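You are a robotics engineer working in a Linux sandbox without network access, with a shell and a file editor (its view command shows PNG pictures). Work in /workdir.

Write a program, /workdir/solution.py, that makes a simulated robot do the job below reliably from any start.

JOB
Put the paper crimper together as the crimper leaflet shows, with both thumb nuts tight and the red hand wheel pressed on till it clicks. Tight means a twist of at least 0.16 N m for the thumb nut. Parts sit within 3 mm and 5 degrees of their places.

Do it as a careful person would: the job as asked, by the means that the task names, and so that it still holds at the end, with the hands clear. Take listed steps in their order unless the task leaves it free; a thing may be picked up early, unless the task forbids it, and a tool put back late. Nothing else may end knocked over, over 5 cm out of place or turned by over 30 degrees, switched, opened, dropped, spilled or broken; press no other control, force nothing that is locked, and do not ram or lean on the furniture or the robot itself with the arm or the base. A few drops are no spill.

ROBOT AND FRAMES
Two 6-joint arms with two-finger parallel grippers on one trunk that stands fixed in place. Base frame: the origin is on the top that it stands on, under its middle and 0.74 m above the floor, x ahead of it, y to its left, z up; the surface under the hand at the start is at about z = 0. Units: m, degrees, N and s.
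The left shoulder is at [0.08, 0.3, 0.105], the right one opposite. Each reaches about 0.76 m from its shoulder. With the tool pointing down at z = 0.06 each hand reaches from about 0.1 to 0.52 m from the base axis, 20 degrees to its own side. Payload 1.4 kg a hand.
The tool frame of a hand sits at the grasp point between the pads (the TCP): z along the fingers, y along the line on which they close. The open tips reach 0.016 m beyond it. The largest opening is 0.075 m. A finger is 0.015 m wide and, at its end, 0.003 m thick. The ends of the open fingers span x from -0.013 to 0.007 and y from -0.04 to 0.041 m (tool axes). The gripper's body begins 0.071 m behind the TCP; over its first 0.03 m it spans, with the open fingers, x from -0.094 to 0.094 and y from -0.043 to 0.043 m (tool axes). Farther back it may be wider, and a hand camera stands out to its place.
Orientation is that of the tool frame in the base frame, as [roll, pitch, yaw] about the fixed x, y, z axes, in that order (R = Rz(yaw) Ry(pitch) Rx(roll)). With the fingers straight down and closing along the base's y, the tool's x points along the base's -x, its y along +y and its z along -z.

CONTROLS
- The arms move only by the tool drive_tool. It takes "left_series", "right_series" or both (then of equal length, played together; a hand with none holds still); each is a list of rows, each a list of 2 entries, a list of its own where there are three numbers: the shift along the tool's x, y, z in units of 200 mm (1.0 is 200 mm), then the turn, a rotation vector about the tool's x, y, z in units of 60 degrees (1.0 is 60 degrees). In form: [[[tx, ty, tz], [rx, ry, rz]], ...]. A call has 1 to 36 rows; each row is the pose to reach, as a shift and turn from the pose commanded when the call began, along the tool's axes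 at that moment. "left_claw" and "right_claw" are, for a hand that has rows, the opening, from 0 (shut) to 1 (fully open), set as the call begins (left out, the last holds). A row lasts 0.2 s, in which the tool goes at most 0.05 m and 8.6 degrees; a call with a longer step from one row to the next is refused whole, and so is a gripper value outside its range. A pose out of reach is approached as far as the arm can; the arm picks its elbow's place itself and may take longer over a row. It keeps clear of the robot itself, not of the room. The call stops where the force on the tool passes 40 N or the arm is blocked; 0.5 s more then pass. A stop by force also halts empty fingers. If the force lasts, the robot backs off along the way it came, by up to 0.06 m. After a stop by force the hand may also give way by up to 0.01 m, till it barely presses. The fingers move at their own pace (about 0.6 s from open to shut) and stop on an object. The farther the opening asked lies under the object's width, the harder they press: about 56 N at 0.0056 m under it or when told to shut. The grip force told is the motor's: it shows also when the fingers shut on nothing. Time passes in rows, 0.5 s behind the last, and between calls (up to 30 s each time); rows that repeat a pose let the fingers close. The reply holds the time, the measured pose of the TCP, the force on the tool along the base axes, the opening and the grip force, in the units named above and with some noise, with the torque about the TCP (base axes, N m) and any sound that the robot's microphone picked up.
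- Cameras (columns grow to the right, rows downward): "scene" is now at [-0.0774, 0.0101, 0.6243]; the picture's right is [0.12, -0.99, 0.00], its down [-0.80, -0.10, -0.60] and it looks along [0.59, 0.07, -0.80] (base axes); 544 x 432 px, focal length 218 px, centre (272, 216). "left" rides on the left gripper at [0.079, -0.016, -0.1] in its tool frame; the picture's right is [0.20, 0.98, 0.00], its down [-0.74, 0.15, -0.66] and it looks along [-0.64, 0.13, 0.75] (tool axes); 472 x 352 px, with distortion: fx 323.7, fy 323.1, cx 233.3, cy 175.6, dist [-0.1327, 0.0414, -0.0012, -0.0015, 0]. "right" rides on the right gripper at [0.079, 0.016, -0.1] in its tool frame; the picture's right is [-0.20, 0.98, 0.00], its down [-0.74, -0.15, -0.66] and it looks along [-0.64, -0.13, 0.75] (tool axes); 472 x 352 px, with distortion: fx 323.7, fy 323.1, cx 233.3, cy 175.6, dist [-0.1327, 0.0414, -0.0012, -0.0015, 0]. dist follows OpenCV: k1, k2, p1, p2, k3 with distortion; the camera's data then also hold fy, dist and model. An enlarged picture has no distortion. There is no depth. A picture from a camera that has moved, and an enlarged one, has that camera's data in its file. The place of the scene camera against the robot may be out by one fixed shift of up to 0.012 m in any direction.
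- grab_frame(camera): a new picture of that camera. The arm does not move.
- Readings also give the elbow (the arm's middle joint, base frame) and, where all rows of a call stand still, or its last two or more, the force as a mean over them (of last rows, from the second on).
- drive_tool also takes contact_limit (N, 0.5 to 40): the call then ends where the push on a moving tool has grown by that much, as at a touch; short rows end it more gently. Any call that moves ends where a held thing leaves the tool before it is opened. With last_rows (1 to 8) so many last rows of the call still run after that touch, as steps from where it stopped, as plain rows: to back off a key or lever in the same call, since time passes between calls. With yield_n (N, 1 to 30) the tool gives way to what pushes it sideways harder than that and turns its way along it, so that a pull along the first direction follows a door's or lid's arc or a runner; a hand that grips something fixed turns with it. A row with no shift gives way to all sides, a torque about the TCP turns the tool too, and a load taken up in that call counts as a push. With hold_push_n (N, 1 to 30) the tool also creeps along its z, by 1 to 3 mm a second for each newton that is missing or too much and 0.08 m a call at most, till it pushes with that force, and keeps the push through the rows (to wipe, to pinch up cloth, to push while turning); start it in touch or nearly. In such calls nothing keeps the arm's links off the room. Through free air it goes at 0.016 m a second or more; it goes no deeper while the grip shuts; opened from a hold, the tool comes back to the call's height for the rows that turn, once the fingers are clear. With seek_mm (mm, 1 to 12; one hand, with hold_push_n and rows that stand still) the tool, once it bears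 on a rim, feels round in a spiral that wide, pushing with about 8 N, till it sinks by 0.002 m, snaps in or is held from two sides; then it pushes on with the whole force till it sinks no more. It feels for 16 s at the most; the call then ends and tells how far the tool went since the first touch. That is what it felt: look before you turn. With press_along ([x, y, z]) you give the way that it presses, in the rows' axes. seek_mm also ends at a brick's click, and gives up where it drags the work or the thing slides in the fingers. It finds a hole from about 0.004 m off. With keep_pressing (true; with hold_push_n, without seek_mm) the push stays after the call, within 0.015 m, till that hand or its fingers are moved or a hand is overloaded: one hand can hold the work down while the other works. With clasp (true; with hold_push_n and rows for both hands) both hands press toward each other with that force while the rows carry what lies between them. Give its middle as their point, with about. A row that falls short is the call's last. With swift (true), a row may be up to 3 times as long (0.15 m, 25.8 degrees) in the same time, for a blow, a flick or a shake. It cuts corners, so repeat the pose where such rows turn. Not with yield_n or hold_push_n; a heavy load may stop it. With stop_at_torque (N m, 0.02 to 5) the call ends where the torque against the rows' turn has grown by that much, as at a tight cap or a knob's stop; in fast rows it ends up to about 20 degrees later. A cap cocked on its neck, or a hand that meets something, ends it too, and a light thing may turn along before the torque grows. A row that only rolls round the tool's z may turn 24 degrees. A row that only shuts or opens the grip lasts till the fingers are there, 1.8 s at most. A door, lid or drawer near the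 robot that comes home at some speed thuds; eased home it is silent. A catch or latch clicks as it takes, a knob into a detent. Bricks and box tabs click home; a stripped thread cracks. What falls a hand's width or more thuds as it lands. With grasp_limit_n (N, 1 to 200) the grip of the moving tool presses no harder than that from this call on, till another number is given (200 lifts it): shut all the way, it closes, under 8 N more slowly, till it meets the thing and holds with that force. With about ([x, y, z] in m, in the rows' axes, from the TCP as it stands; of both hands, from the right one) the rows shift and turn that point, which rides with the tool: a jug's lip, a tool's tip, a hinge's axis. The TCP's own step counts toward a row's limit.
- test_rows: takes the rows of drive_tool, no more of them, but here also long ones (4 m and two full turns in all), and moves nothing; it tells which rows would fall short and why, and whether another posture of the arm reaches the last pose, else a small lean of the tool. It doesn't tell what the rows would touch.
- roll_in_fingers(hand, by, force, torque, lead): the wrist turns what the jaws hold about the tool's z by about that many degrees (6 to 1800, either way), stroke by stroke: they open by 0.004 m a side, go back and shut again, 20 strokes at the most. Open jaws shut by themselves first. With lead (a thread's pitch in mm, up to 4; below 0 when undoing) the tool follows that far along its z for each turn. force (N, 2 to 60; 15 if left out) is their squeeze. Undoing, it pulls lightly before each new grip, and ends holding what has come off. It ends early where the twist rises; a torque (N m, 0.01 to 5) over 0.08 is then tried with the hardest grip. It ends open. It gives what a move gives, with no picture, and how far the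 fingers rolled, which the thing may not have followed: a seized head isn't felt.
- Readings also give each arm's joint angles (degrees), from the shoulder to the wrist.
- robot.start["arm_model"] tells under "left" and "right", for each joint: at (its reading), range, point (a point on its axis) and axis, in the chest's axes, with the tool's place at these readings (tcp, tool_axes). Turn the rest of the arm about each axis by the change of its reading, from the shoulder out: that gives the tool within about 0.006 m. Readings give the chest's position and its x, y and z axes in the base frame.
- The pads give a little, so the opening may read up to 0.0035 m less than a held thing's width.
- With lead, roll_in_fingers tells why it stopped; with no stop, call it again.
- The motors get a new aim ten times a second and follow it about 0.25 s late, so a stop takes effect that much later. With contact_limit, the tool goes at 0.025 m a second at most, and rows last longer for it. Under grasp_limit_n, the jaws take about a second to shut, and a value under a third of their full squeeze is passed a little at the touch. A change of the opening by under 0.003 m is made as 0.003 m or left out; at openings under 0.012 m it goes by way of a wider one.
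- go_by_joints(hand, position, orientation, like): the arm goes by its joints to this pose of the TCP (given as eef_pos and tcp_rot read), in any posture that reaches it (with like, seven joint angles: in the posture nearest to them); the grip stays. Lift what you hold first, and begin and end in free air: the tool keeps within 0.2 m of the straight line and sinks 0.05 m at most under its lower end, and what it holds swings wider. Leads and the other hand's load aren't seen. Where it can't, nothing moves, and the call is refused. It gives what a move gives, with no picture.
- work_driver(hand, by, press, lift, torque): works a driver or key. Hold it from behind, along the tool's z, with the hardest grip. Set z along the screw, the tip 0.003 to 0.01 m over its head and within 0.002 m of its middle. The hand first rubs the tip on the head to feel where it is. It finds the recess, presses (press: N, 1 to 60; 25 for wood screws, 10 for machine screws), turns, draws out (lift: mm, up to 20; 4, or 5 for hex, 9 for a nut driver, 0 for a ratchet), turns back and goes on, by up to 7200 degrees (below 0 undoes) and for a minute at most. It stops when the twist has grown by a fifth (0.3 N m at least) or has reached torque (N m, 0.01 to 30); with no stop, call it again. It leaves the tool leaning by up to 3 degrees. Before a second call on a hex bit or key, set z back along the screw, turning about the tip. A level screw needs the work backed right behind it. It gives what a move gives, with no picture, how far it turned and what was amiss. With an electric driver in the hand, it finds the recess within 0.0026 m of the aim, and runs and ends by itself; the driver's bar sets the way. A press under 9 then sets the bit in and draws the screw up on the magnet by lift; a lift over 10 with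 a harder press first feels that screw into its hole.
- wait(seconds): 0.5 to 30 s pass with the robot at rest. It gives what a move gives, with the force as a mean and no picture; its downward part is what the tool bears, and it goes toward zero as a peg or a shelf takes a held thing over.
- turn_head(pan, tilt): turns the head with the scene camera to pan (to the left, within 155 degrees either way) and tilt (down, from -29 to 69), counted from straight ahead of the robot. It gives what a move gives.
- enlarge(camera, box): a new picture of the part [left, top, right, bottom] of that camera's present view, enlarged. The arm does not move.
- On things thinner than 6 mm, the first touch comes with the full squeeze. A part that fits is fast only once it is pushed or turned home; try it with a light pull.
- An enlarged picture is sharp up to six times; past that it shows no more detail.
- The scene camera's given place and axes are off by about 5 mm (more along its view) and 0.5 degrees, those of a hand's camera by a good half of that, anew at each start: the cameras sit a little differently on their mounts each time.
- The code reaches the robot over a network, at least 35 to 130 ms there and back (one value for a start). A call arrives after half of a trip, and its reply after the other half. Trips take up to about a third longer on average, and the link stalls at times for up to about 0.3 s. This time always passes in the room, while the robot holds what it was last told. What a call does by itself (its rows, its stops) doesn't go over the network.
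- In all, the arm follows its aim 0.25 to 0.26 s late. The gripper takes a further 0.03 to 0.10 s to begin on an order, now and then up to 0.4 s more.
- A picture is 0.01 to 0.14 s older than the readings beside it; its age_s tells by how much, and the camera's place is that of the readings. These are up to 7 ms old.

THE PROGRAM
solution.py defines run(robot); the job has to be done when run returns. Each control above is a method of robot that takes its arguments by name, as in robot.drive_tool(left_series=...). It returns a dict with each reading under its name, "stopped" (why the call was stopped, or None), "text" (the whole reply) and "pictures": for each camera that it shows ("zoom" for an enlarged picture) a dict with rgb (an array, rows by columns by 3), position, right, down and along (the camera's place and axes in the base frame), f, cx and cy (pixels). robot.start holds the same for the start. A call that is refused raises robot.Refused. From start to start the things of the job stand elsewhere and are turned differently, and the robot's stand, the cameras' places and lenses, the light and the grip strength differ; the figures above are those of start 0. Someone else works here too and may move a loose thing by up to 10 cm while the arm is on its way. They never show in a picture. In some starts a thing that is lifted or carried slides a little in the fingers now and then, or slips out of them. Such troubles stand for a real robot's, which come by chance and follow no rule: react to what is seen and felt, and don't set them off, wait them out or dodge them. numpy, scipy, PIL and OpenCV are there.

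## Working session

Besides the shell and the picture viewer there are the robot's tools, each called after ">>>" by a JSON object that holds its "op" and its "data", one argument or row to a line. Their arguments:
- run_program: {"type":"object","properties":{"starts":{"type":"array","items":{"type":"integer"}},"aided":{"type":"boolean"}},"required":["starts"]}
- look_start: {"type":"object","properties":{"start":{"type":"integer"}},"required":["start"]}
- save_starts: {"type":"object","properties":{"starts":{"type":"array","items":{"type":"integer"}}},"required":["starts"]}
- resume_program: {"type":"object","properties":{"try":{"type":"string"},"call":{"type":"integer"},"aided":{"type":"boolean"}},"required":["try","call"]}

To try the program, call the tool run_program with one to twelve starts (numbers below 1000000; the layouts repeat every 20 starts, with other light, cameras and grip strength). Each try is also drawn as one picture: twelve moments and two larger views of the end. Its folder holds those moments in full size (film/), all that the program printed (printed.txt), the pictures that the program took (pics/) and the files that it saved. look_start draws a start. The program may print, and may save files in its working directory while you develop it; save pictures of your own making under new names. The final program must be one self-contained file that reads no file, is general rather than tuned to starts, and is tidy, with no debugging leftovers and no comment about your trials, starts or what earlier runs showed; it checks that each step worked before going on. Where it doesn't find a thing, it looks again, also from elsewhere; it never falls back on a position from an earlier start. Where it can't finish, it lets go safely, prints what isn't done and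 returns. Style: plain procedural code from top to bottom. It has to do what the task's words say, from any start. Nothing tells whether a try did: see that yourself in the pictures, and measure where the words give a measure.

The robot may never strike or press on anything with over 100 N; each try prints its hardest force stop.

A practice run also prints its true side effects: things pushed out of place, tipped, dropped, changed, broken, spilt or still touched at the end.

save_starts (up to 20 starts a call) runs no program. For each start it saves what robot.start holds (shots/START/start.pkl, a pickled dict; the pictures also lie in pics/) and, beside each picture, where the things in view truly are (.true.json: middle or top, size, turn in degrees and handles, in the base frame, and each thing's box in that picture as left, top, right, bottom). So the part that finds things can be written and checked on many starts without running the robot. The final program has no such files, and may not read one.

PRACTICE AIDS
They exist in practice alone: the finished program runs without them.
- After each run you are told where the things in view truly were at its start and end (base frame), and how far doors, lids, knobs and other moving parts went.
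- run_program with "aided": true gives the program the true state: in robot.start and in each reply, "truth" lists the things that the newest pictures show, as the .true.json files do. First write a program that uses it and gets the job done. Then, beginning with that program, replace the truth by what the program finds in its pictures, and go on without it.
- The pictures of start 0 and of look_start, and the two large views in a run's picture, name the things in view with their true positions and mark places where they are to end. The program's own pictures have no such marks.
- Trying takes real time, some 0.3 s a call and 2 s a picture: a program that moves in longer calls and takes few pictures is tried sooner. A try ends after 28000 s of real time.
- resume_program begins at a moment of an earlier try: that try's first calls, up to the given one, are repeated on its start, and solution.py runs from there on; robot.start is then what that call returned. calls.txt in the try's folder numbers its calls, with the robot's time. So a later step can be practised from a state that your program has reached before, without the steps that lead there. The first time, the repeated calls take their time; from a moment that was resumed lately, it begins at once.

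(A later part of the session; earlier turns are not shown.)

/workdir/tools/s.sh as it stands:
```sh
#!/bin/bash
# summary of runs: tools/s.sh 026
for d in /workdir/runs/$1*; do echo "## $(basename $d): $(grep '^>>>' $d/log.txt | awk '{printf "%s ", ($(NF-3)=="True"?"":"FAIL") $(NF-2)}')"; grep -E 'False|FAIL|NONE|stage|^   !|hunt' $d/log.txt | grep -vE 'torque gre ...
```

>>> {"op": "run_program", "data": {
  "starts": [26,33,25,35]
}}

```text
start 26: the program ran to its end; ended at 1089 s after 1027 calls; force stops 0; side effects: none; picture: runs/039_start26/film.png
truly, at the start (base frame, m): driving roller middle [0.265, 0.19, 0.024], turned 9.0 degrees; idler roller middle [0.327, 0.196, 0.024], turned -7.0 degrees; pressure block middle [0.219, -0.056, 0.023], turned 91.0 degrees; pressure block middle [0.184, -0.109, 0.007], turned -163.0 degrees; bridge plate middle [0.363, -0.186, 0.023], turned -90.0 degrees; thumb nut middle [0.385, -0.075, 0.017], turned 121.0 degrees; thumb nut middle [0.388, 0.049, 0.017], turned -95.0 degrees; hand wheel middle [0.404, 0.186, 0.03], turned -180.0 degrees; crimper stand middle [0.305, 0.0, 0.064], turned -90.0 degrees; crimper project board middle [0.337, 0.0, 0.014], turned -90.0 degrees; crimper leaflet middle [0.586, -0.014, 0.133], turned -87.0 degrees; purple scrapbook album middle [0.617, 0.575, 0.048], turned -95.0 degrees; grey scrapbook album middle [0.617, 0.575, 0.016], turned -87.0 degrees; red twine spool middle [0.677, -0.53, 0.04], turned 90.0 degrees; green twine spool middle [0.637, -0.61, 0.04], turned 90.0 degrees
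truly, at the end (base frame, m): driving roller middle [0.305, -0.01, 0.046], turned 0.0 degrees; idler roller middle [0.305, 0.0, 0.073], turned 0.0 degrees; pressure block middle [0.305, 0.056, 0.091], turned 90.0 degrees; pressure block middle [0.305, -0.056, 0.091], turned -92.0 degrees; bridge plate middle [0.305, 0.001, 0.107], turned -90.0 degrees; thumb nut middle [0.288, -0.055, 0.117], turned 74.0 degrees; thumb nut middle [0.322, 0.055, 0.117], turned -157.0 degrees; hand wheel middle [0.304, -0.077, 0.046], turned 180.0 degrees; purple scrapbook album middle [0.617, 0.575, 0.048], turned -95.0 degrees; grey scrapbook album middle [0.617, 0.575, 0.016], turned -87.0 degrees; green twine spool middle [0.637, -0.61, 0.04], turned 90.0 degrees; red twine spool middle [0.677, -0.53, 0.04], turned 90.0 degrees; crimper stand middle [0.305, 0.0, 0.064], turned -90.0 degrees; crimper project board middle [0.337, 0.0, 0.014], turned -90.0 degrees
The crimper is put together.

start 33: the program ran to its end; ended at 953 s after 894 calls; force stops 0; side effects: none; picture: runs/039_start33/film.png
truly, at the start (base frame, m): driving roller middle [0.215, 0.19, 0.024], turned 9.0 degrees; idler roller middle [0.277, 0.196, 0.024], turned -7.0 degrees; pressure block middle [0.174, 0.108, 0.023], turned -19.0 degrees; pressure block middle [0.25, -0.12, 0.022], turned -29.0 degrees; bridge plate middle [0.313, -0.186, 0.023], turned -90.0 degrees; thumb nut middle [0.371, -0.206, 0.017], turned -14.0 degrees; thumb nut middle [0.391, -0.164, 0.017], turned 177.0 degrees; hand wheel middle [0.354, 0.186, 0.03], turned -180.0 degrees; crimper leaflet middle [0.533, -0.01, 0.133], turned -88.0 degrees; crimper project board middle [0.287, 0.0, 0.014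], turned -90.0 degrees; purple scrapbook album middle [0.567, 0.575, 0.048], turned -95.0 degrees; crimper stand middle [0.255, 0.0, 0.064], turned -90.0 degrees; red twine spool middle [0.627, -0.53, 0.04], turned 90.0 degrees; grey scrapbook album middle [0.567, 0.575, 0.016], turned -87.0 degrees; green twine spool middle [0.587, -0.61, 0.04], turned 90.0 degrees
truly, at the end (base frame, m): driving roller middle [0.255, -0.009, 0.046], turned 180.0 degrees; idler roller middle [0.255, 0.001, 0.073], turned 180.0 degrees; pressure block middle [0.255, 0.054, 0.091], turned 90.0 degrees; pressure block middle [0.25, -0.12, 0.022], turned -29.0 degrees; bridge plate middle [0.313, -0.186, 0.023], turned -90.0 degrees; thumb nut middle [0.371, -0.206, 0.017], turned -14.0 degrees; thumb nut middle [0.391, -0.164, 0.017], turned 177.0 degrees; hand wheel middle [0.354, 0.186, 0.03], turned -180.0 degrees; purple scrapbook album middle [0.567, 0.575, 0.048], turned -95.0 degrees; grey scrapbook album middle [0.567, 0.575, 0.016], turned -87.0 degrees; green twine spool middle [0.587, -0.61, 0.04], turned 90.0 degrees; red twine spool middle [0.627, -0.53, 0.04], turned 90.0 degrees; crimper stand middle [0.255, 0.0, 0.064], turned -90.0 degrees; crimper project board middle [0.287, 0.0, 0.014], turned -90.0 degrees
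>>> ABORT False c894 real 0

start 25: the program ran to its end; ended at 1097 s after 1062 calls; force stops 0; side effects: none; picture: runs/039_start25/film.png
truly, at the start (base frame, m): driving roller middle [0.265, 0.09, 0.024], turned 9.0 degrees; idler roller middle [0.327, 0.096, 0.024], turned -6.0 degrees; pressure block middle [0.228, -0.243, 0.023], turned -66.0 degrees; pressure block middle [0.223, -0.054, 0.023], turned 135.0 degrees; bridge plate middle [0.363, -0.286, 0.023], turned -90.0 degrees; thumb nut middle [0.453, -0.115, 0.017], turned -97.0 degrees; thumb nut middle [0.421, -0.32, 0.017], turned 134.0 degrees; hand wheel middle [0.404, 0.086, 0.03], turned -180.0 degrees; crimper leaflet middle [0.588, -0.18, 0.133], turned -88.0 degrees; crimper project board middle [0.337, -0.1, 0.014], turned -90.0 degrees; crimper stand middle [0.305, -0.1, 0.064], turned -90.0 degrees; purple scrapbook album middle [0.617, 0.475, 0.048], turned -95.0 degrees; grey scrapbook album middle [0.617, 0.475, 0.016], turned -87.0 degrees; red twine spool middle [0.677, -0.63, 0.04], turned 90.0 degrees
truly, at the end (base frame, m): driving roller middle [0.305, -0.109, 0.046], turned 0.0 degrees; idler roller middle [0.305, -0.099, 0.073], turned 0.0 degrees; pressure block middle [0.304, -0.155, 0.091], turned -91.0 degrees; pressure block middle [0.305, -0.046, 0.091], turned 90.0 degrees; bridge plate middle [0.306, -0.1, 0.107], turned -90.0 degrees; thumb nut middle [0.288, -0.155, 0.117], turned 178.0 degrees; thumb nut middle [0.322, -0.045, 0.117], turned 134.0 degrees; hand wheel middle [0.305, -0.176, 0.046], turned 0.0 degrees; crimper stand middle [0.305, -0.1, 0.064], turned -90.0 degrees; purple scrapbook album middle [0.617, 0.475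, 0.048], turned -95.0 degrees; crimper project board middle [0.337, -0.1, 0.014], turned -90.0 degrees; grey scrapbook album middle [0.617, 0.475, 0.016], turned -87.0 degrees; crimper leaflet middle [0.588, -0.18, 0.133], turned -88.0 degrees
The crimper is put together.

start 35: the program ran to its end; ended at 1096 s after 951 calls; force stops 0; side effects: none; picture: runs/039_start35/film.png
truly, at the start (base frame, m): driving roller middle [0.265, 0.19, 0.024], turned 11.0 degrees; idler roller middle [0.327, 0.196, 0.024], turned -5.0 degrees; pressure block middle [0.269, -0.218, 0.026], turned 24.0 degrees; pressure block middle [0.182, -0.12, 0.007], turned -150.0 degrees; bridge plate middle [0.363, -0.186, 0.023], turned -90.0 degrees; thumb nut middle [0.398, -0.083, 0.017], turned -2.0 degrees; thumb nut middle [0.455, -0.023, 0.017], turned 1.0 degrees; hand wheel middle [0.404, 0.186, 0.03], turned -180.0 degrees; crimper stand middle [0.305, 0.0, 0.064], turned -90.0 degrees; crimper project board middle [0.337, 0.0, 0.014], turned -90.0 degrees; crimper leaflet middle [0.577, 0.0, 0.133], turned -90.0 degrees; purple scrapbook album middle [0.617, 0.575, 0.048], turned -95.0 degrees; grey scrapbook album middle [0.617, 0.575, 0.016], turned -87.0 degrees; red twine spool middle [0.677, -0.53, 0.04], turned 90.0 degrees; green twine spool middle [0.637, -0.61, 0.04], turned 90.0 degrees
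truly, at the end (base frame, m): driving roller middle [0.305, -0.009, 0.046], turned 0.0 degrees; idler roller middle [0.305, 0.0, 0.073], turned 0.0 degrees; pressure block middle [0.305, 0.055, 0.091], turned 90.0 degrees; pressure block middle [0.305, -0.055, 0.091], turned -89.0 degrees; bridge plate middle [0.306, -0.001, 0.107], turned -90.0 degrees; thumb nut middle [0.322, 0.055, 0.117], turned 1.0 degrees; thumb nut middle [0.288, -0.055, 0.117], turned -74.0 degrees; hand wheel middle [0.305, -0.076, 0.046], turned 0.0 degrees; purple scrapbook album middle [0.617, 0.575, 0.048], turned -95.0 degrees; grey scrapbook album middle [0.617, 0.575, 0.016], turned -87.0 degrees; green twine spool middle [0.637, -0.61, 0.04], turned 90.0 degrees; crimper stand middle [0.305, 0.0, 0.064], turned -90.0 degrees; red twine spool middle [0.677, -0.53, 0.04], turned 90.0 degrees; crimper project board middle [0.337, 0.0, 0.014], turned -90.0 degrees
The crimper is put together.
```

```bash
cd /workdir; tools/s.sh 039 170 30; grep -E '^> (choose|take|insert|review|lay|travel|check)|^>>>|^   !' runs/039_start33/log.txt | cut -c1-160 | sed -n 12,80p
```

```text
## 039_start25: c119 c202 c272 c387 c467 c657 c915 c1057 
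   ! restate 534
   ! restate 722
   ! restate 757
   ! restate 814
   ! 1039 drive_tool None ['heard: snap']
## 039_start26: c121 c182 c251 c383 c459 c612 c819 c1022 
> choose c258 right pressure block stage[-51 120 17 29 111 111] left c21.7 w46 -164/5>60/5 op 16 16 from [-128 -112 7 76 -57 -57] cpu20
 L37 c377 press FAIL sup 0.00/0 0.00/0 0.33/133 0.96/14 dT [0.0 0.0 0.0 0.0 0.0 0.0] dP [0.0 0.0 0.0 0.0 0.0 0.0] at [-0.8 -57.0 99.9 -0.5 0.9 179.6]
   ! restate 595
   ! 1004 drive_tool None ['heard: snap']
## 039_start33: c121 c190 c288 FAILc894 
 L26 c307 press FAIL sup 0.00/0 0.00/0 0.89/117 0.83/281 dT [0.0 0.0 0.0 0.0 0.0 0.0] dP [0.0 0.0 0.0 0.0 0.0 0.0] at [-3.0 -116.4 27.7 -20.7 34.5 58.6]
> search c309 pressure block False [-3 -116 28 -21 34 59] cpu0
> take c309 False cpu3
 L28 c333 press FAIL sup 0.00/0 0.00/0 0.89/93 0.86/274 dT [0.0 0.0 0.0 0.0 0.0 0.0] dP [0.0 0.0 0.0 0.0 0.0 0.0] at [-3.0 -116.4 27.8 -20.6 34.6 58.6]
> search c335 pressure block False [-3 -116 28 -21 35 59] cpu0
> take c335 False cpu3
 L30 c359 press FAIL sup 0.00/0 0.00/0 0.85/117 0.79/285 dT [0.0 0.0 0.0 0.0 0.0 0.0] dP [0.0 0.0 0.0 0.0 0.0 0.0] at [-3.1 -116.5 27.7 -20.7 34.6 58.5]
> search c361 pressure block False [-3 -116 28 -21 35 59] cpu0
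> take c361 False cpu3
 L32 c385 press FAIL sup 0.00/0 0.00/0 0.79/112 0.57/279 dT [0.0 0.0 0.0 0.0 0.0 0.0] dP [0.0 0.0 0.0 0.0 0.0 0.0] at [-3.0 -116.4 27.7 -20.6 34.5 58.6]
> search c387 pressure block False [-3 -116 28 -21 35 59] cpu0
> take c387 False cpu3
 L34 c411 press FAIL sup 0.00/0 0.00/0 0.81/117 0.63/273 dT [0.0 0.0 0.0 0.0 0.0 0.0] dP [0.0 0.0 0.0 0.0 0.0 0.0] at [-3.0 -116.5 27.7 -20.6 34.6 58.6]
> search c413 pressure block False [-3 -116 28 -21 35 59] cpu0
> take c413 False cpu3
 L36 c437 press FAIL sup 0.00/0 0.00/0 0.86/121 0.81/280 dT [0.0 0.0 0.0 0.0 0.0 0.0] dP [0.0 0.0 0.0 0.0 0.0 0.0] at [-3.0 -116.5 27.7 -20.6 34.5 58.5]
> search c439 pressure block False [-3 -116 28 -21 35 59] cpu0
> take c439 False cpu3
 L38 c463 press FAIL sup 0.00/0 0.00/0 0.85/130 0.69/285 dT [0.0 0.0 0.0 0.0 0.0 0.0] dP [0.0 0.0 0.0 0.0 0.0 0.0] at [-3.0 -116.5 27.6 -20.6 34.6 58.6]
> search c465 pressure block False [-3 -117 28 -21 35 59] cpu0
> take c465 False cpu3
 L40 c489 press FAIL sup 0.00/0 0.00/0 0.83/106 0.68/276 dT [0.0 0.0 0.0 0.0 0.0 0.0] dP [0.0 0.0 0.0 0.0 0.0 0.0] at [-3.0 -116.5 27.6 -20.6 34.5 58.6]
> search c491 pressure block False [-3 -117 28 -21 34 59] cpu0
> take c491 False cpu3
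 L42 c515 press FAIL sup 0.00/0 0.00/0 0.86/143 0.69/298 dT [0.0 0.0 0.0 0.0 0.0 0.0] dP [0.0 0.0 0.0 0.0 0.0 0.0] at [-3.0 -116.5 27.6 -20.5 34.7 58.5]
> search c517 pressure block False [-3 -117 28 -21 35 58] cpu0
> take c517 False cpu3
 L44 c541 press FAIL sup 0.00/0 0.00/0 0.89/117 0.84/284 dT [0.0 0.0 0.0 0.0 0.0 0.0] dP [0.0 0.0 0.0 0.0 0.0 0.0] at [-3.1 -116.5 27.7 -20.6 34.6 58.6]
> search c543 pressure block False [-3 -116 28 -21 35 59] cpu0
> take c543 False cpu3
## 039_start35: c131 c203 c279 c419 c499 c691 c837 c946 
> take c215 False cpu1
> choose c285 right pressure block stage[-131 140 7 88 -23 -23] right c21.9 w46 30/10>60/10 op 16 16 from [-130 -124 7 81 -47 -47] cpu36
 L38 c413 press FAIL sup 0.00/0 0.00/0 0.59/123 0.36/4 dT [0.0 0.0 0.0 0.0 0.0 0.0] dP [0.0 0.0 0.0 0.0 0.0 0.0] at [1.1 -55.6 98.9 0.3 -0.7 -180.0]
   ! 928 drive_tool None ['heard: snap']
>>> idler roller True c190 real 85
> review drivi 0.99/87 idler 0.96/117 True stand [0.4 0.1 0.0 -0.0 0.0 -0.0]
> choose c196 left pressure block direct left c2.2 w14 -109/15>0/15 op 16 16 from [-81 108 30 0 -0 71] cpu2
> take c213 True cpu2
> insert c282 True cpu5
> check_seat c288 True cpu1
>>> left pressure block True c288 real 120
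> review idler 0.97/109 press 0.98/166 True stand [0.5 0.1 0.0 -0.0 0.0 -0.0]
> choose c293 right pressure block direct left c6.9 w14 -119/18>-180/-20 op 16 16 from [-3 -116 28 -20 34 59] cpu1
> take c309 False cpu3
> review idler 0.97/109 press 0.98/166 True stand [0.4 0.1 0.0 -0.0 0.0 -0.0]
> choose c319 right pressure block direct left c6.9 w14 -119/18>-180/-20 op 16 16 from [-3 -116 28 -20 34 59] cpu1
> take c335 False cpu3
> review idler 0.97/109 press 0.98/166 True stand [0.4 0.1 0.0 -0.0 0.0 -0.0]
> choose c345 right pressure block direct left c6.8 w14 -119/18>-180/-20 op 16 16 from [-3 -116 28 -20 34 59] cpu1
> take c361 False cpu3
> review idler 0.98/109 press 0.98/166 True stand [0.4 0.1 0.0 -0.0 0.0 -0.0]
> choose c371 right pressure block direct left c6.9 w14 -119/18>-180/-20 op 16 16 from [-3 -116 28 -20 34 59] cpu1
> take c387 False cpu3
> review idler 0.97/109 press 0.98/166 True stand [0.5 0.1 0.0 -0.0 0.0 -0.1]
> choose c397 right pressure block direct left c6.9 w14 -119/18>-180/-20 op 16 16 from [-3 -116 28 -20 34 59] cpu1
> take c413 False cpu3
> review idler 0.96/109 press 0.98/166 True stand [0.5 0.1 0.0 -0.0 0.0 -0.1]
> choose c423 right pressure block direct left c6.9 w14 -119/18>-180/-20 op 16 16 from [-3 -116 28 -20 34 59] cpu1
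> take c439 False cpu3
> review idler 0.97/109 press 0.98/166 True stand [0.5 0.1 0.0 -0.0 0.0 -0.1]
> choose c449 right pressure block direct left c6.9 w14 -119/18>-180/-20 op 16 16 from [-3 -116 28 -20 34 59] cpu1
> take c465 False cpu3
> review idler 0.98/109 press 0.98/166 True stand [0.5 0.1 0.0 -0.0 0.0 -0.1]
> choose c475 right pressure block direct left c6.9 w14 -119/18>-180/-20 op 16 16 from [-3 -116 28 -20 34 59] cpu1
> take c491 False cpu3
> review idler 0.98/109 press 0.98/166 True stand [0.5 0.1 0.0 -0.0 0.0 -0.1]
> choose c501 right pressure block direct left c6.9 w14 -119/18>-180/-20 op 16 16 from [-3 -116 28 -20 34 59] cpu1
> take c517 False cpu3
> review idler 0.97/109 press 0.98/166 True stand [0.5 0.1 0.0 -0.0 0.0 -0.1]
> choose c527 right pressure block direct left c6.9 w14 -119/18>-180/-20 op 16 16 from [-3 -116 28 -20 34 59] cpu1
> take c543 False cpu3
> review idler 0.97/109 press 0.98/166 True stand [0.5 0.1 0.0 -0.0 0.0 -0.1]
> choose c553 right pressure block direct left c6.9 w14 -119/18>-180/-20 op 16 16 from [-4 -116 29 -20 34 59] cpu1
> take c569 False cpu3
> review idler 0.97/109 press 0.98/166 True stand [0.5 0.1 0.0 -0.0 0.0 -0.1]
> choose c579 right pressure block direct left c6.9 w14 -119/18>-180/-20 op 16 16 from [-4 -116 29 -20 34 59] cpu1
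> take c595 False cpu3
> review idler 0.98/109 press 0.98/166 True stand [0.5 0.1 0.0 -0.0 0.0 -0.1]
> choose c605 right pressure block direct left c6.9 w14 -119/18>-180/-20 op 16 16 from [-3 -116 28 -20 34 59] cpu1
> take c621 False cpu3
> review idler 0.97/109 press 0.98/166 True stand [0.5 0.0 0.0 -0.0 0.0 -0.1]
> choose c631 right pressure block direct left c6.8 w14 -119/18>-180/-20 op 16 16 from [-3 -116 28 -20 34 59] cpu1
> take c647 False cpu3
> review idler 0.98/109 press 0.98/166 True stand [0.5 0.1 0.0 -0.0 0.0 -0.1]
> choose c657 right pressure block direct left c6.8 w14 -119/18>-180/-20 op 16 16 from [-3 -116 28 -20 34 59] cpu1
> take c673 False cpu3
> review idler 0.98/109 press 0.98/166 True stand [0.5 0.1 0.0 -0.0 0.0 -0.1]
> choose c683 right pressure block direct left c6.8 w14 -119/18>-180/-20 op 16 16 from [-3 -116 28 -20 34 59] cpu1
> take c699 False cpu3
> review idler 0.98/109 press 0.98/166 True stand [0.4 0.1 0.0 -0.0 0.0 -0.0]
> choose c709 right pressure block direct left c6.8 w14 -119/18>-180/-20 op 16 16 from [-3 -116 28 -20 34 59] cpu1
> take c725 False cpu3
> review idler 0.97/109 press 0.98/166 True stand [0.4 0.1 0.0 -0.0 0.0 -0.1]
> choose c735 right pressure block direct left c6.8 w14 -119/18>-180/-20 op 16 16 from [-3 -116 28 -20 34 59] cpu1
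> take c751 False cpu3
> review idler 0.97/109 press 0.98/166 True stand [0.5 0.1 0.0 -0.0 0.0 -0.0]
> choose c761 right pressure block direct left c6.8 w14 -119/18>-180/-20 op 16 16 from [-3 -116 28 -20 34 59] cpu1
> take c777 False cpu3
> review idler 0.97/109 press 0.98/166 True stand [0.5 0.1 0.0 -0.0 0.0 -0.0]
> choose c787 right pressure block direct left c6.8 w14 -119/18>-180/-20 op 16 16 from [-3 -116 28 -20 34 59] cpu1
> take c803 False cpu3
> review idler 0.98/109 press 0.98/166 True stand [0.5 0.1 0.0 -0.0 0.0 -0.1]
> choose c813 right pressure block direct left c6.8 w14 -119/18>-180/-20 op 16 16 from [-3 -116 28 -20 34 59] cpu1
```

```bash
cd /workdir && grep -A14 '^> choose c293' runs/039_start33/log.txt | cut -c1-200; python3 -c "
import cv2,numpy as np
a=[cv2.imread('runs/039_start33/L%03d.jpg'%k) for k in (25,26)]
cv2.imwrite('view/a.png',np.vstack(a))"
```

```text
> choose c293 right pressure block direct left c6.9 w14 -119/18>-180/-20 op 16 16 from [-3 -116 28 -20 34 59] cpu1
 L25 c302 press ok sup 1.00/62 1.00/62 0.94/221 0.90/361 dT [0.3 -0.4 -0.9 0.1 0.2 -0.1] dP [0.3 -0.3 -0.3 -0.3 0.3 -0.1] at [-3.0 -116.4 27.7 -20.7 34.5 58.6]
   s [1.0 -0.2 -19.8] short [-0.6 -0.1 2.1 -0.3 -0.1 -0.1] F [1 -4 -0]  w 30.2
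 L26 c307 press FAIL sup 0.00/0 0.00/0 0.89/117 0.83/281 dT [0.0 0.0 0.0 0.0 0.0 0.0] dP [0.0 0.0 0.0 0.0 0.0 0.0] at [-3.0 -116.4 27.7 -20.7 34.5 58.6]
> locate_hand c308 True cpu0
> search c309 pressure block False [-3 -116 28 -21 34 59] cpu0
> take c309 False cpu3
> free_hand c309 None cpu0
> review idler 0.97/109 press 0.98/166 True stand [0.4 0.1 0.0 -0.0 0.0 -0.0]
== kept s3_2 at call 317
   b c319 0.95 [258 -118 27 -20 34 59]
> search c319 pressure block True [-3 -116 28 -20 34 59] cpu1
> choose c319 right pressure block direct left c6.9 w14 -119/18>-180/-20 op 16 16 from [-3 -116 28 -20 34 59] cpu1
 L27 c328 press ok sup 1.00/61 1.00/62 0.94/221 0.92/358 dT [-0.7 -0.2 -0.8 0.1 0.1 -0.1] dP [0.4 -0.4 -0.4 -0.2 0.3 -0.1] at [-3.0 -116.4 27.8 -20.6 34.6 58.6]
   s [2.3 -1.4 -21.4] short [1.2 -1.2 2.7 -0.4 -0.2 0.3] F [1 -0 -1]  w 30.2
```

View /workdir/view/a.png

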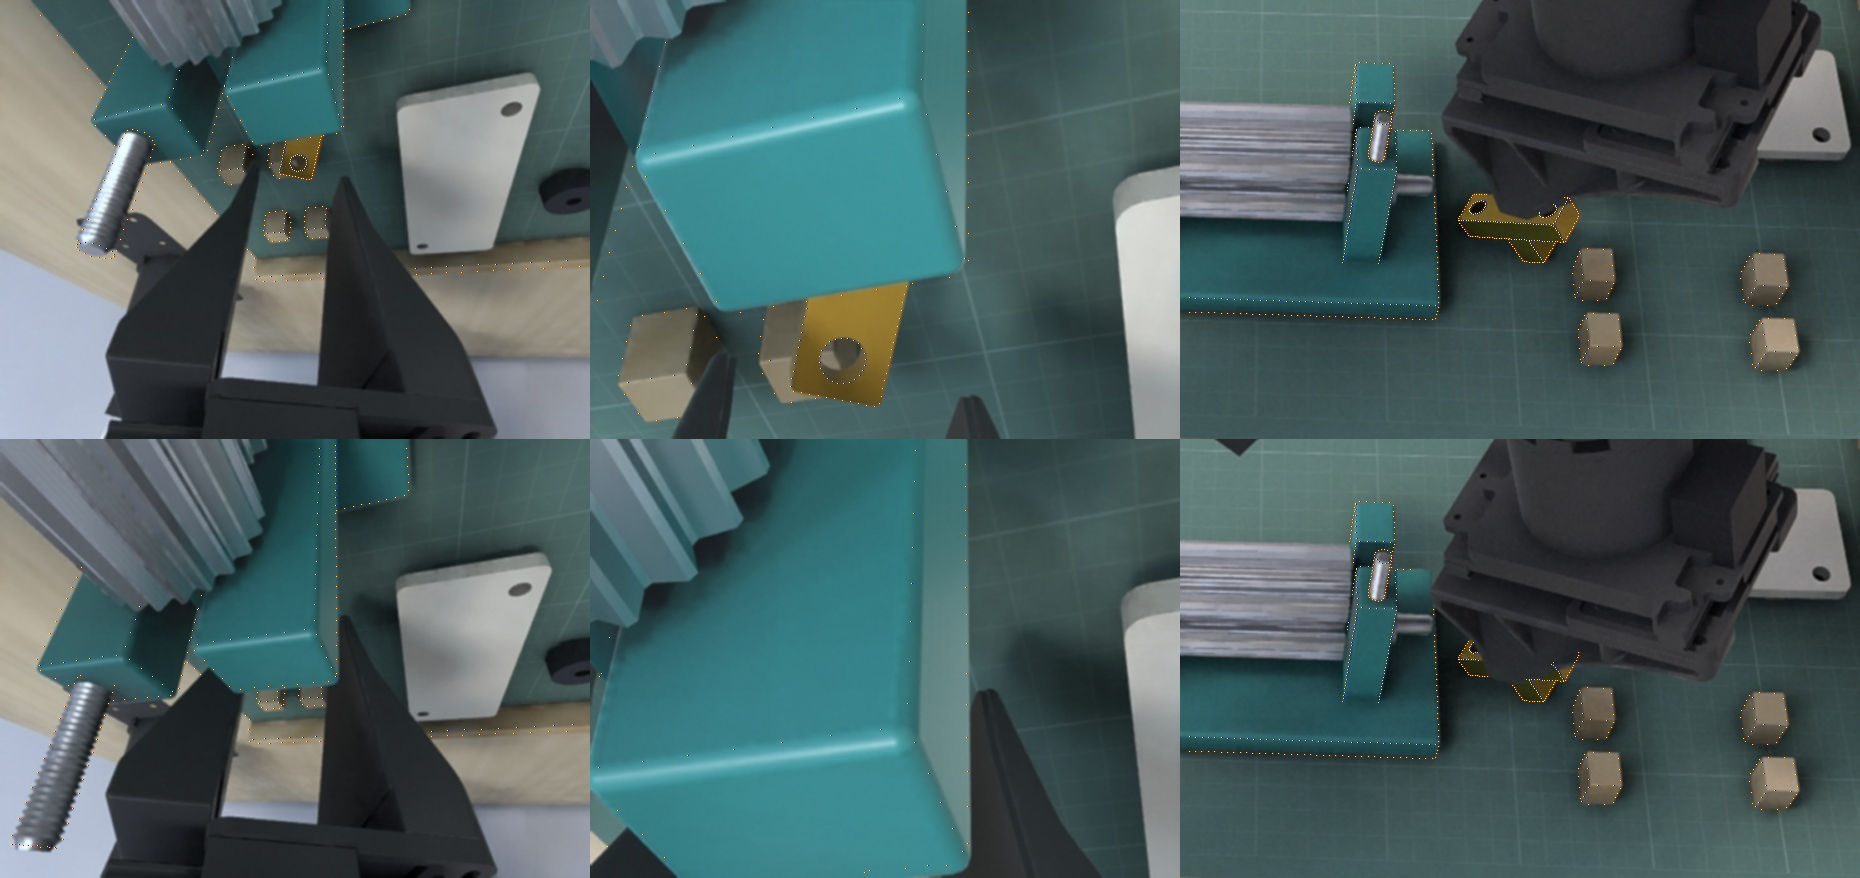

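```bash
cd /workdir && sed -n '/take c213/,/check_seat c288/p' runs/039_start33/log.txt | cut -c1-190 | sed 's/sup //; s/ dP.*at/ at/' | head -60; for s in 25 26 35; do grep -E '^> (stroke|screw|insert|press|brace)' runs/039_start$s/log.txt | awk '{printf "%s:%s:%.3s ", substr($2,1,3),$3,$4}' | sed 's/str:c[0-9]*://g'; echo; done
```

```text
> take c213 True cpu2
   s [0.0 0.0 40.0] short [1.7 -1.9 1.6 -0.3 -0.2 0.0] F [-1 1 -2]  w 13.0
 L19 c222 press ok 0.96/128 0.99/132 1.00/11 0.97/295 dT [1.6 0.2 0.0 -0.1 -0.3 0.2] at [-1.4 55.4 137.9 0.0 0.3 -0.2]
   s [1.4 -0.5 -9.7] short [-0.4 0.2 -0.3 0.0 0.0 -0.1] F [1 -1 -1]  w 13.0
   n [-0.4 0.2 -1.8 0.0 0.0 -0.1] got [-0.1 -0.0 -0.2 0.1 0.1 -0.5] dq [0.0 0.1 -0.0 -0.0 -0.3 -0.6]
   n [-0.3 0.2 -1.5 -0.1 -0.0 0.4] got [-0.3 -0.1 -0.2 0.0 0.1 -0.2] dq [-0.0 0.0 0.0 -0.0 -0.1 -0.2]
   n [0.0 0.4 -1.3 -0.1 -0.2 0.6] got [0.2 0.1 -2.4 0.6 0.3 -0.7] dq [0.1 0.5 -0.1 0.0 0.1 -0.7]
   n [-0.2 0.2 1.1 -0.6 -0.5 1.3] got [-0.1 0.1 0.2 0.0 0.0 -0.0] dq [-0.0 -0.0 -0.0 0.1 0.0 0.1]
   n [-0.1 0.1 0.9 -0.6 -0.5 1.3] got [-0.0 -0.0 1.1 -0.2 -0.1 -0.0] dq [0.0 -0.2 -0.0 0.0 -0.0 0.0]
   n [-0.1 0.2 -0.2 -0.5 -0.3 1.3] got [-0.1 0.1 -0.1 0.1 0.0 -0.2] dq [-0.0 0.0 -0.0 0.0 0.0 -0.2]
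 L20 c239 press ok 0.97/128 0.99/135 0.00/0 0.95/287 dT [-0.2 -0.3 -0.3 -0.1 0.0 -0.0] at [-0.1 54.9 126.6 0.5 0.4 -1.5]
   n [0.1 0.5 0.2 -0.5 -0.4 1.5] got [-0.2 0.3 0.0 0.0 -0.0 -0.2] dq [-0.0 -0.1 0.1 -0.0 -0.0 -0.2]
   n [0.3 0.2 0.2 -0.5 -0.4 1.8] got [0.0 -0.2 0.1 -0.1 -0.0 0.3] dq [-0.0 0.0 -0.0 0.0 0.0 0.5]
   n [0.3 0.4 0.1 -0.4 -0.4 1.5] got [0.0 -0.1 0.0 -0.1 -0.0 0.1] dq [0.1 -0.0 0.0 -0.0 0.1 0.1]
   n [0.3 0.4 0.1 -0.4 -0.4 1.3] got [0.6 0.3 0.2 0.1 -0.1 0.0] dq [-0.0 0.0 -0.1 0.0 0.3 -0.1]
   n [-0.3 0.1 -0.1 -0.5 -0.2 1.3] got [0.0 0.1 0.0 0.0 -0.0 0.0] dq [0.0 0.0 -0.0 0.0 0.0 0.1]
   n [-0.3 0.0 -0.1 -0.5 -0.2 1.3] got [0.0 -0.2 0.1 -0.1 -0.0 0.3] dq [0.0 -0.0 -0.0 -0.0 -0.0 0.3]
 L21 c254 press ok 0.97/128 0.99/135 1.00/7 0.96/280 dT [0.2 -0.0 -0.1 -0.0 -0.1 0.1] at [0.5 55.0 126.9 0.4 0.2 -0.9]
   n [-0.5 0.2 -0.2 -0.4 -0.2 0.9] got [-0.2 -0.2 -0.1 -0.2 0.0 0.9] dq [0.0 -0.0 0.0 0.1 -0.0 1.0]
   n [-0.3 0.4 -0.0 -0.2 -0.2 -0.1] got [0.0 0.3 0.0 0.2 0.0 -0.6] dq [0.0 0.0 -0.1 0.0 -0.0 -0.7]
   n [-0.3 0.1 -0.0 -0.4 -0.2 0.5] got [0.0 0.0 0.0 0.0 -0.0 -0.1] dq [-0.0 -0.0 0.0 -0.0 -0.0 -0.1]
   n [-0.3 0.1 -0.1 -0.4 -0.2 0.6] got [-0.0 0.1 0.0 0.0 -0.0 -0.0] dq [-0.0 -0.0 0.0 -0.0 -0.0 -0.0]
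   n [-0.3 0.1 -0.1 -0.4 -0.2 0.6] got [0.0 0.0 0.0 0.0 0.0 0.0] dq [0.0 0.0 0.0 0.0 0.0 0.0]
   n [-0.3 0.1 -0.1 -0.4 -0.2 0.6] got [0.0 0.0 0.0 0.0 0.0 0.0] dq [0.0 0.0 0.0 0.0 0.0 0.0]
 L22 c269 press ok 0.98/128 0.99/135 1.00/12 0.96/281 dT [-0.1 -0.1 0.1 0.0 -0.0 -0.1] at [0.2 55.0 127.0 0.4 0.2 -0.7]
   n [0.0 0.0 -7.0 0.0 0.0 0.0] got [0.3 0.3 -5.7 1.1 0.7 -0.8] dq [-0.0 1.1 0.1 -0.1 0.1 -0.9]
   s [-0.7 -0.3 -10.0] short [-0.1 -0.5 0.5 -0.2 -0.0 0.4] F [1 -0 -0]  w 13.0
   s [-0.1 -0.5 -10.0] short [-0.5 -0.4 0.0 -0.1 0.1 0.2] F [0 -1 1]  w 13.0
   s [-0.5 -0.4 -4.7] short [-0.3 0.0 -2.5 -0.1 0.1 0.3] F [2 -2 4]  w 13.0
   s [-0.3 0.0 -2.5] short [-0.2 0.0 -2.6 -0.1 0.1 0.3] F [2 -3 2]  w 13.0
 L23 c282 press ok 0.98/104 1.00/112 1.00/3 0.95/267 dT [-1.0 -0.7 0.2 -0.1 -0.1 -0.1] at [-0.7 54.4 98.8 0.2 -0.2 -0.2]
> insert c282 True cpu5
   s [0.0 0.0 28.0] short [0.6 0.1 -0.3 0.0 0.0 0.1] F [1 -1 1]  w 30.2
 L24 c288 press ok 0.99/158 1.00/160 1.00/1 0.93/323 dT [0.8 0.4 -0.3 0.0 0.0 0.1] at [-0.7 54.3 98.8 -0.0 -0.0 -0.3]
> check_seat c288 True cpu1
ins:c113:Tru ins:c196:Tru ins:c266:Tru ins:c381:Tru ins:c461:Tru ins:c519:Tru [np 0.0 0.0 0.0 1.0 0 0.0 0.0 0.0 0.0 0.0 0.0 0.0 0.0 0.1 4.4 scr:c651:Tru ins:c715:Tru [np 0.0 1.0 0 1.0 0 0.0 0.0 0.0 0.0 1.0 0 0.0 0.0 0 3.7 scr:c909:Tru ins:c1020:Tru bra:c1027:Tru pre:c1051:Tru 
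ins:c115:Tru ins:c176:Tru ins:c245:Tru ins:c377:Tru ins:c453:Tru ins:c528:Tru [np 0.0 0.0 0.0 0.0 0.0 0.0 0.0 0.0 0.0 0.0 0.0 0.0 0.0 1.0 4.0 scr:c606:Tru ins:c683:Tru [np 0.0 0.0 0.0 0.0 0.0 0.0 0.0 0.0 0.0 0.0 0.0 0.0 0.0 0 0.0 4.3 scr:c813:Tru ins:c985:Tru bra:c992:Tru pre:c1016:Tru 
ins:c125:Tru ins:c197:Tru ins:c273:Tru ins:c413:Tru ins:c493:Tru ins:c560:Tru [np 0.0 0.0 0.0 0.0 0.0 0.0 0.0 0.0 0.0 0.0 0.0 0.0 0.0 0.0 0.0 0.0 0.0 0.0 0.0 0 3.9 scr:c685:Tru ins:c753:Tru [np 0.0 0.0 0.0 0.0 0.0 0.0 0.0 0.0 0.0 0.0 0.0 0.0 0.0 0.0 1.0 4.0 scr:c831:Tru ins:c909:Tru bra:c916:Tru pre:c940:Tru 
```

```bash
cd /workdir && for s in 25 26 35; do grep -E '^> (twist|screw)|^ L.*thumb' runs/039_start$s/log.txt | grep -B7 screw | grep -v -E '^--' | cut -c1-200 | sed 's/sup //; s/ dT.*at/ at/; s/cpu.*//' ; done;  sed -n '/insert c715/,/screw c909/p' runs/039_start25/log.txt | grep -E 'twist|^ L' | cut -c1-200 | sed 's/sup //; s/ dT.*at/ at/; s/cpu.*//' | head -34
```

```text
> twist c637 h0.0 to 90 lag 0.2  M[-0.06 -0.04 -0.05] F[-2 -1 -2] w41.9 
 L51 c640 thumb ok 0.96/108 0.97/108 1.00/11 0.74/160 at [17.2 55.5 116.9 -0.6 0.0 45.0]
> twist c642 h-0.4 to 78 lag 2.1  M[-0.07 -0.04 0.26] F[3 2 3] w24.7 
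> twist c644 h-0.4 to 66 lag 2.6  M[0.04 -0.04 0.36] F[1 1 1] w24.7 
> twist c646 h-0.4 to 54 lag 3.1  M[0.12 0.12 0.46] F[1 -1 -2] w24.7 
> twist c648 h0.0 to 57 lag 0.2  M[0.02 0.01 -0.02] F[-3 -2 -2] w41.6 
 L52 c651 thumb ok 0.97/108 0.97/108 0.86/7 0.93/142 at [16.7 54.8 116.7 0.1 0.3 45.1]
> screw c651 True 
> twist c896 h-0.6 to 54 lag 0.5  M[0.04 0.15 0.06] F[1 0 0] w24.1 
> twist c898 h-0.6 to 42 lag 0.9  M[0.21 0.11 0.12] F[1 -2 1] w24.1 
> twist c900 h-0.6 to 30 lag 1.7  M[0.10 0.18 0.30] F[3 1 0] w24.1 
> twist c902 h-0.6 to 18 lag 2.5  M[-0.02 0.01 0.36] F[2 -1 1] w24.1 
> twist c904 h-0.6 to 6 lag 3.7  M[-0.04 -0.09 0.57] F[1 -1 -0] w24.1 
> twist c906 h0.0 to 10 lag 0.3  M[0.01 -0.02 0.01] F[-0 -1 -0] w42.1 
 L65 c909 thumb ok 0.98/108 0.98/108 1.00/33 0.92/437 at [-17.3 -55.2 116.6 -0.1 0.4 30.2]
> screw c909 True 
 L57 c592 thumb ok 0.97/108 0.95/108 0.98/94 0.91/181 at [16.6 54.8 117.4 -0.3 0.5 -44.9]
> twist c595 h0.1 to -84 lag 148.8 STOP M[0.03 -0.05 -0.34] F[-2 2 -0] w24.3 
> twist c597 h0.3 to 90 lag 0.2  M[0.00 0.01 -0.06] F[-0 0 -1] w42.2 
> twist c599 h0.0 to 78 lag 3.0  M[-0.02 -0.05 0.33] F[-2 2 1] w24.3 
> twist c601 h0.0 to 66 lag 2.9  M[-0.07 -0.07 0.45] F[0 0 -0] w24.3 
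> twist c603 h0.3 to 69 lag 0.1  M[0.00 -0.01 0.02] F[-0 0 -0] w41.4 
 L58 c606 thumb ok 0.98/108 0.97/108 0.98/110 0.92/123 at [16.8 55.2 117.1 -0.4 0.4 -44.8]
> screw c606 True 
> twist c800 h-0.3 to 41 lag 1.0  M[0.09 0.30 0.19] F[2 0 1] w24.7 
> twist c802 h-0.3 to 29 lag 1.8  M[0.07 0.07 0.20] F[3 0 0] w24.7 
> twist c804 h-0.3 to 17 lag 1.3  M[0.24 -0.02 0.19] F[0 0 0] w23.9 
> twist c806 h-0.3 to 5 lag 2.5  M[-0.03 0.51 0.37] F[3 2 2] w23.9 
> twist c808 h-0.3 to -7 lag 3.5  M[-0.09 0.16 0.50] F[3 1 2] w23.9 
> twist c810 h0.0 to -3 lag 0.3  M[0.03 0.04 -0.02] F[-1 -0 -0] w41.8 
 L70 c813 thumb ok 0.96/109 0.97/109 1.00/16 0.92/476 at [-17.3 -55.2 116.2 0.1 -0.1 60.2]
> screw c813 True 
> twist c672 h-0.3 to 11 lag 0.9  M[0.17 -0.23 0.07] F[-2 -4 1] w24.2 
> twist c674 h-0.3 to -1 lag 1.1  M[-0.28 -0.11 0.13] F[7 8 6] w24.1 
> twist c676 h-0.3 to -13 lag 1.7  M[0.36 0.11 0.15] F[-1 -1 -1] w24.1 
> twist c678 h-0.3 to -25 lag 2.4  M[0.01 0.05 0.38] F[4 3 2] w24.1 
> twist c680 h-0.3 to -37 lag 3.6  M[0.24 0.30 0.60] F[1 -1 1] w24.1 
> twist c682 h0.0 to -33 lag -0.5  M[0.02 0.01 -0.05] F[-0 -1 -1] w42.3 
 L60 c685 thumb ok 0.96/109 0.97/109 0.99/78 0.93/96 at [16.2 54.8 116.7 0.3 0.4 75.2]
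> screw c685 True 
> twist c818 h0.5 to 75 lag 0.3  M[-0.02 -0.04 -0.06] F[-1 -0 -1] w41.6 
> twist c820 h0.2 to -84 lag 2.2  M[-0.04 0.00 0.34] F[-0 -2 0] w24.4 
> twist c822 h0.1 to 75 lag 0.2  M[-0.02 -0.01 0.00] F[0 -0 -1] w42.4 
> twist c824 h-0.2 to 63 lag 3.8  M[0.11 -0.05 0.49] F[-1 -1 0] w24.1 
> twist c826 h-0.2 to 51 lag 3.8  M[-0.28 0.28 0.64] F[2 2 1] w24.2 
> twist c828 h0.0 to 55 lag 0.1  M[-0.01 0.05 0.06] F[0 -0 -0] w42.3 
 L71 c831 thumb ok 0.99/108 0.97/108 0.85/10 0.76/303 at [-17.0 -55.5 117.4 -0.3 0.3 60.0]
> screw c831 True 
> twist c717 h5.1 to -84 lag 0.4  M[0.03 0.08 0.08] F[0 0 1] w24.5 
> twist c719 h5.1 to 90 lag -0.1  M[-0.03 0.06 -0.05] F[1 0 -1] w41.6 
> twist c722 h4.8 to -84 lag 5.2 STOP M[0.22 -0.39 -0.11] F[2 4 4] w24.8 
> twist c724 h4.7 to 90 lag -0.0  M[-0.07 -0.03 -0.06] F[0 2 0] w41.8 
> twist c726 h4.4 to 78 lag 0.8  M[-0.27 0.10 0.01] F[2 3 1] w24.1 
> twist c728 h4.4 to 66 lag 0.5  M[0.03 0.00 0.02] F[0 1 -1] w24.1 
> twist c730 h4.4 to 54 lag 0.3  M[0.05 -0.11 0.05] F[1 1 -0] w24.1 
> twist c732 h4.4 to 42 lag 0.9  M[-0.01 -0.34 0.13] F[2 0 0] w24.1 
> twist c734 h4.4 to 30 lag 0.7  M[-0.05 -0.34 0.03] F[-0 -1 -1] w24.1 
> twist c736 h4.4 to 18 lag 0.5  M[-0.01 -0.36 0.02] F[-0 1 -0] w24.1 
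> twist c738 h4.4 to 6 lag 0.6  M[-0.02 -0.06 0.06] F[2 1 -0] w24.1 
> twist c740 h4.4 to -6 lag 0.1  M[0.02 0.13 0.03] F[2 -0 -1] w24.1 
> twist c742 h4.4 to -18 lag 0.4  M[0.03 0.02 0.00] F[-1 -0 -1] w24.1 
> twist c744 h4.4 to -30 lag 0.3  M[0.04 0.06 0.03] F[0 -2 -2] w24.1 
> twist c746 h4.4 to -42 lag 0.4  M[-0.05 0.02 0.03] F[-1 -2 -3] w24.1 
> twist c748 h4.4 to -54 lag 0.7  M[-0.08 0.05 0.06] F[-1 -1 -2] w24.1 
> twist c750 h4.4 to -66 lag 0.6  M[-0.13 0.10 0.03] F[-2 -2 -2] w23.9 
> twist c752 h4.4 to -78 lag 0.0  M[0.30 -0.17 0.06] F[-0 -2 -3] w24.1 
> twist c754 h4.2 to 90 lag 0.2  M[-0.02 0.02 0.00] F[-1 0 -0] w42.1 
> twist c757 h3.9 to -84 lag 13.1 STOP M[0.13 -0.38 -0.09] F[2 3 2] w24.7 
> twist c759 h3.8 to 90 lag 0.2  M[-0.01 0.00 -0.05] F[0 -1 -2] w41.6 
 L61 c762 thumb ok 0.94/108 0.96/108 0.90/16 0.83/296 at [-17.6 -53.9 120.7 0.4 0.1 29.8]
> twist c764 h3.4 to 78 lag 0.2  M[-0.01 -0.01 0.02] F[-0 -0 -0] w23.9 
> twist c766 h3.4 to 66 lag 0.3  M[0.10 -0.14 0.06] F[0 -0 -1] w23.9 
> twist c768 h3.4 to 54 lag 0.8  M[0.13 -0.40 0.02] F[-0 -0 0] w23.9 
> twist c770 h3.4 to 42 lag 0.7  M[0.05 -0.23 0.02] F[1 0 -0] w23.9 
> twist c772 h3.4 to 30 lag 0.5  M[0.04 -0.06 0.02] F[1 0 -0] w23.9 
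> twist c774 h3.4 to 18 lag 0.9  M[0.01 -0.22 0.05] F[1 1 -0] w23.9 
> twist c776 h3.4 to 6 lag 0.8  M[0.02 -0.02 0.06] F[3 2 0] w23.9 
> twist c778 h3.4 to -6 lag 0.5  M[-0.01 0.10 0.03] F[0 0 1] w23.9 
> twist c780 h3.4 to -18 lag 0.4  M[-0.08 -0.03 0.00] F[-1 -0 -2] w23.9 
> twist c782 h3.4 to -30 lag 0.4  M[0.08 0.03 0.03] F[-1 -2 -2] w23.9 
> twist c784 h3.4 to -42 lag 0.7  M[-0.06 -0.06 0.08] F[-2 -2 -3] w23.9 
> twist c786 h3.4 to -54 lag 0.2  M[0.07 -0.02 0.03] F[0 -2 -1] w23.9 
```

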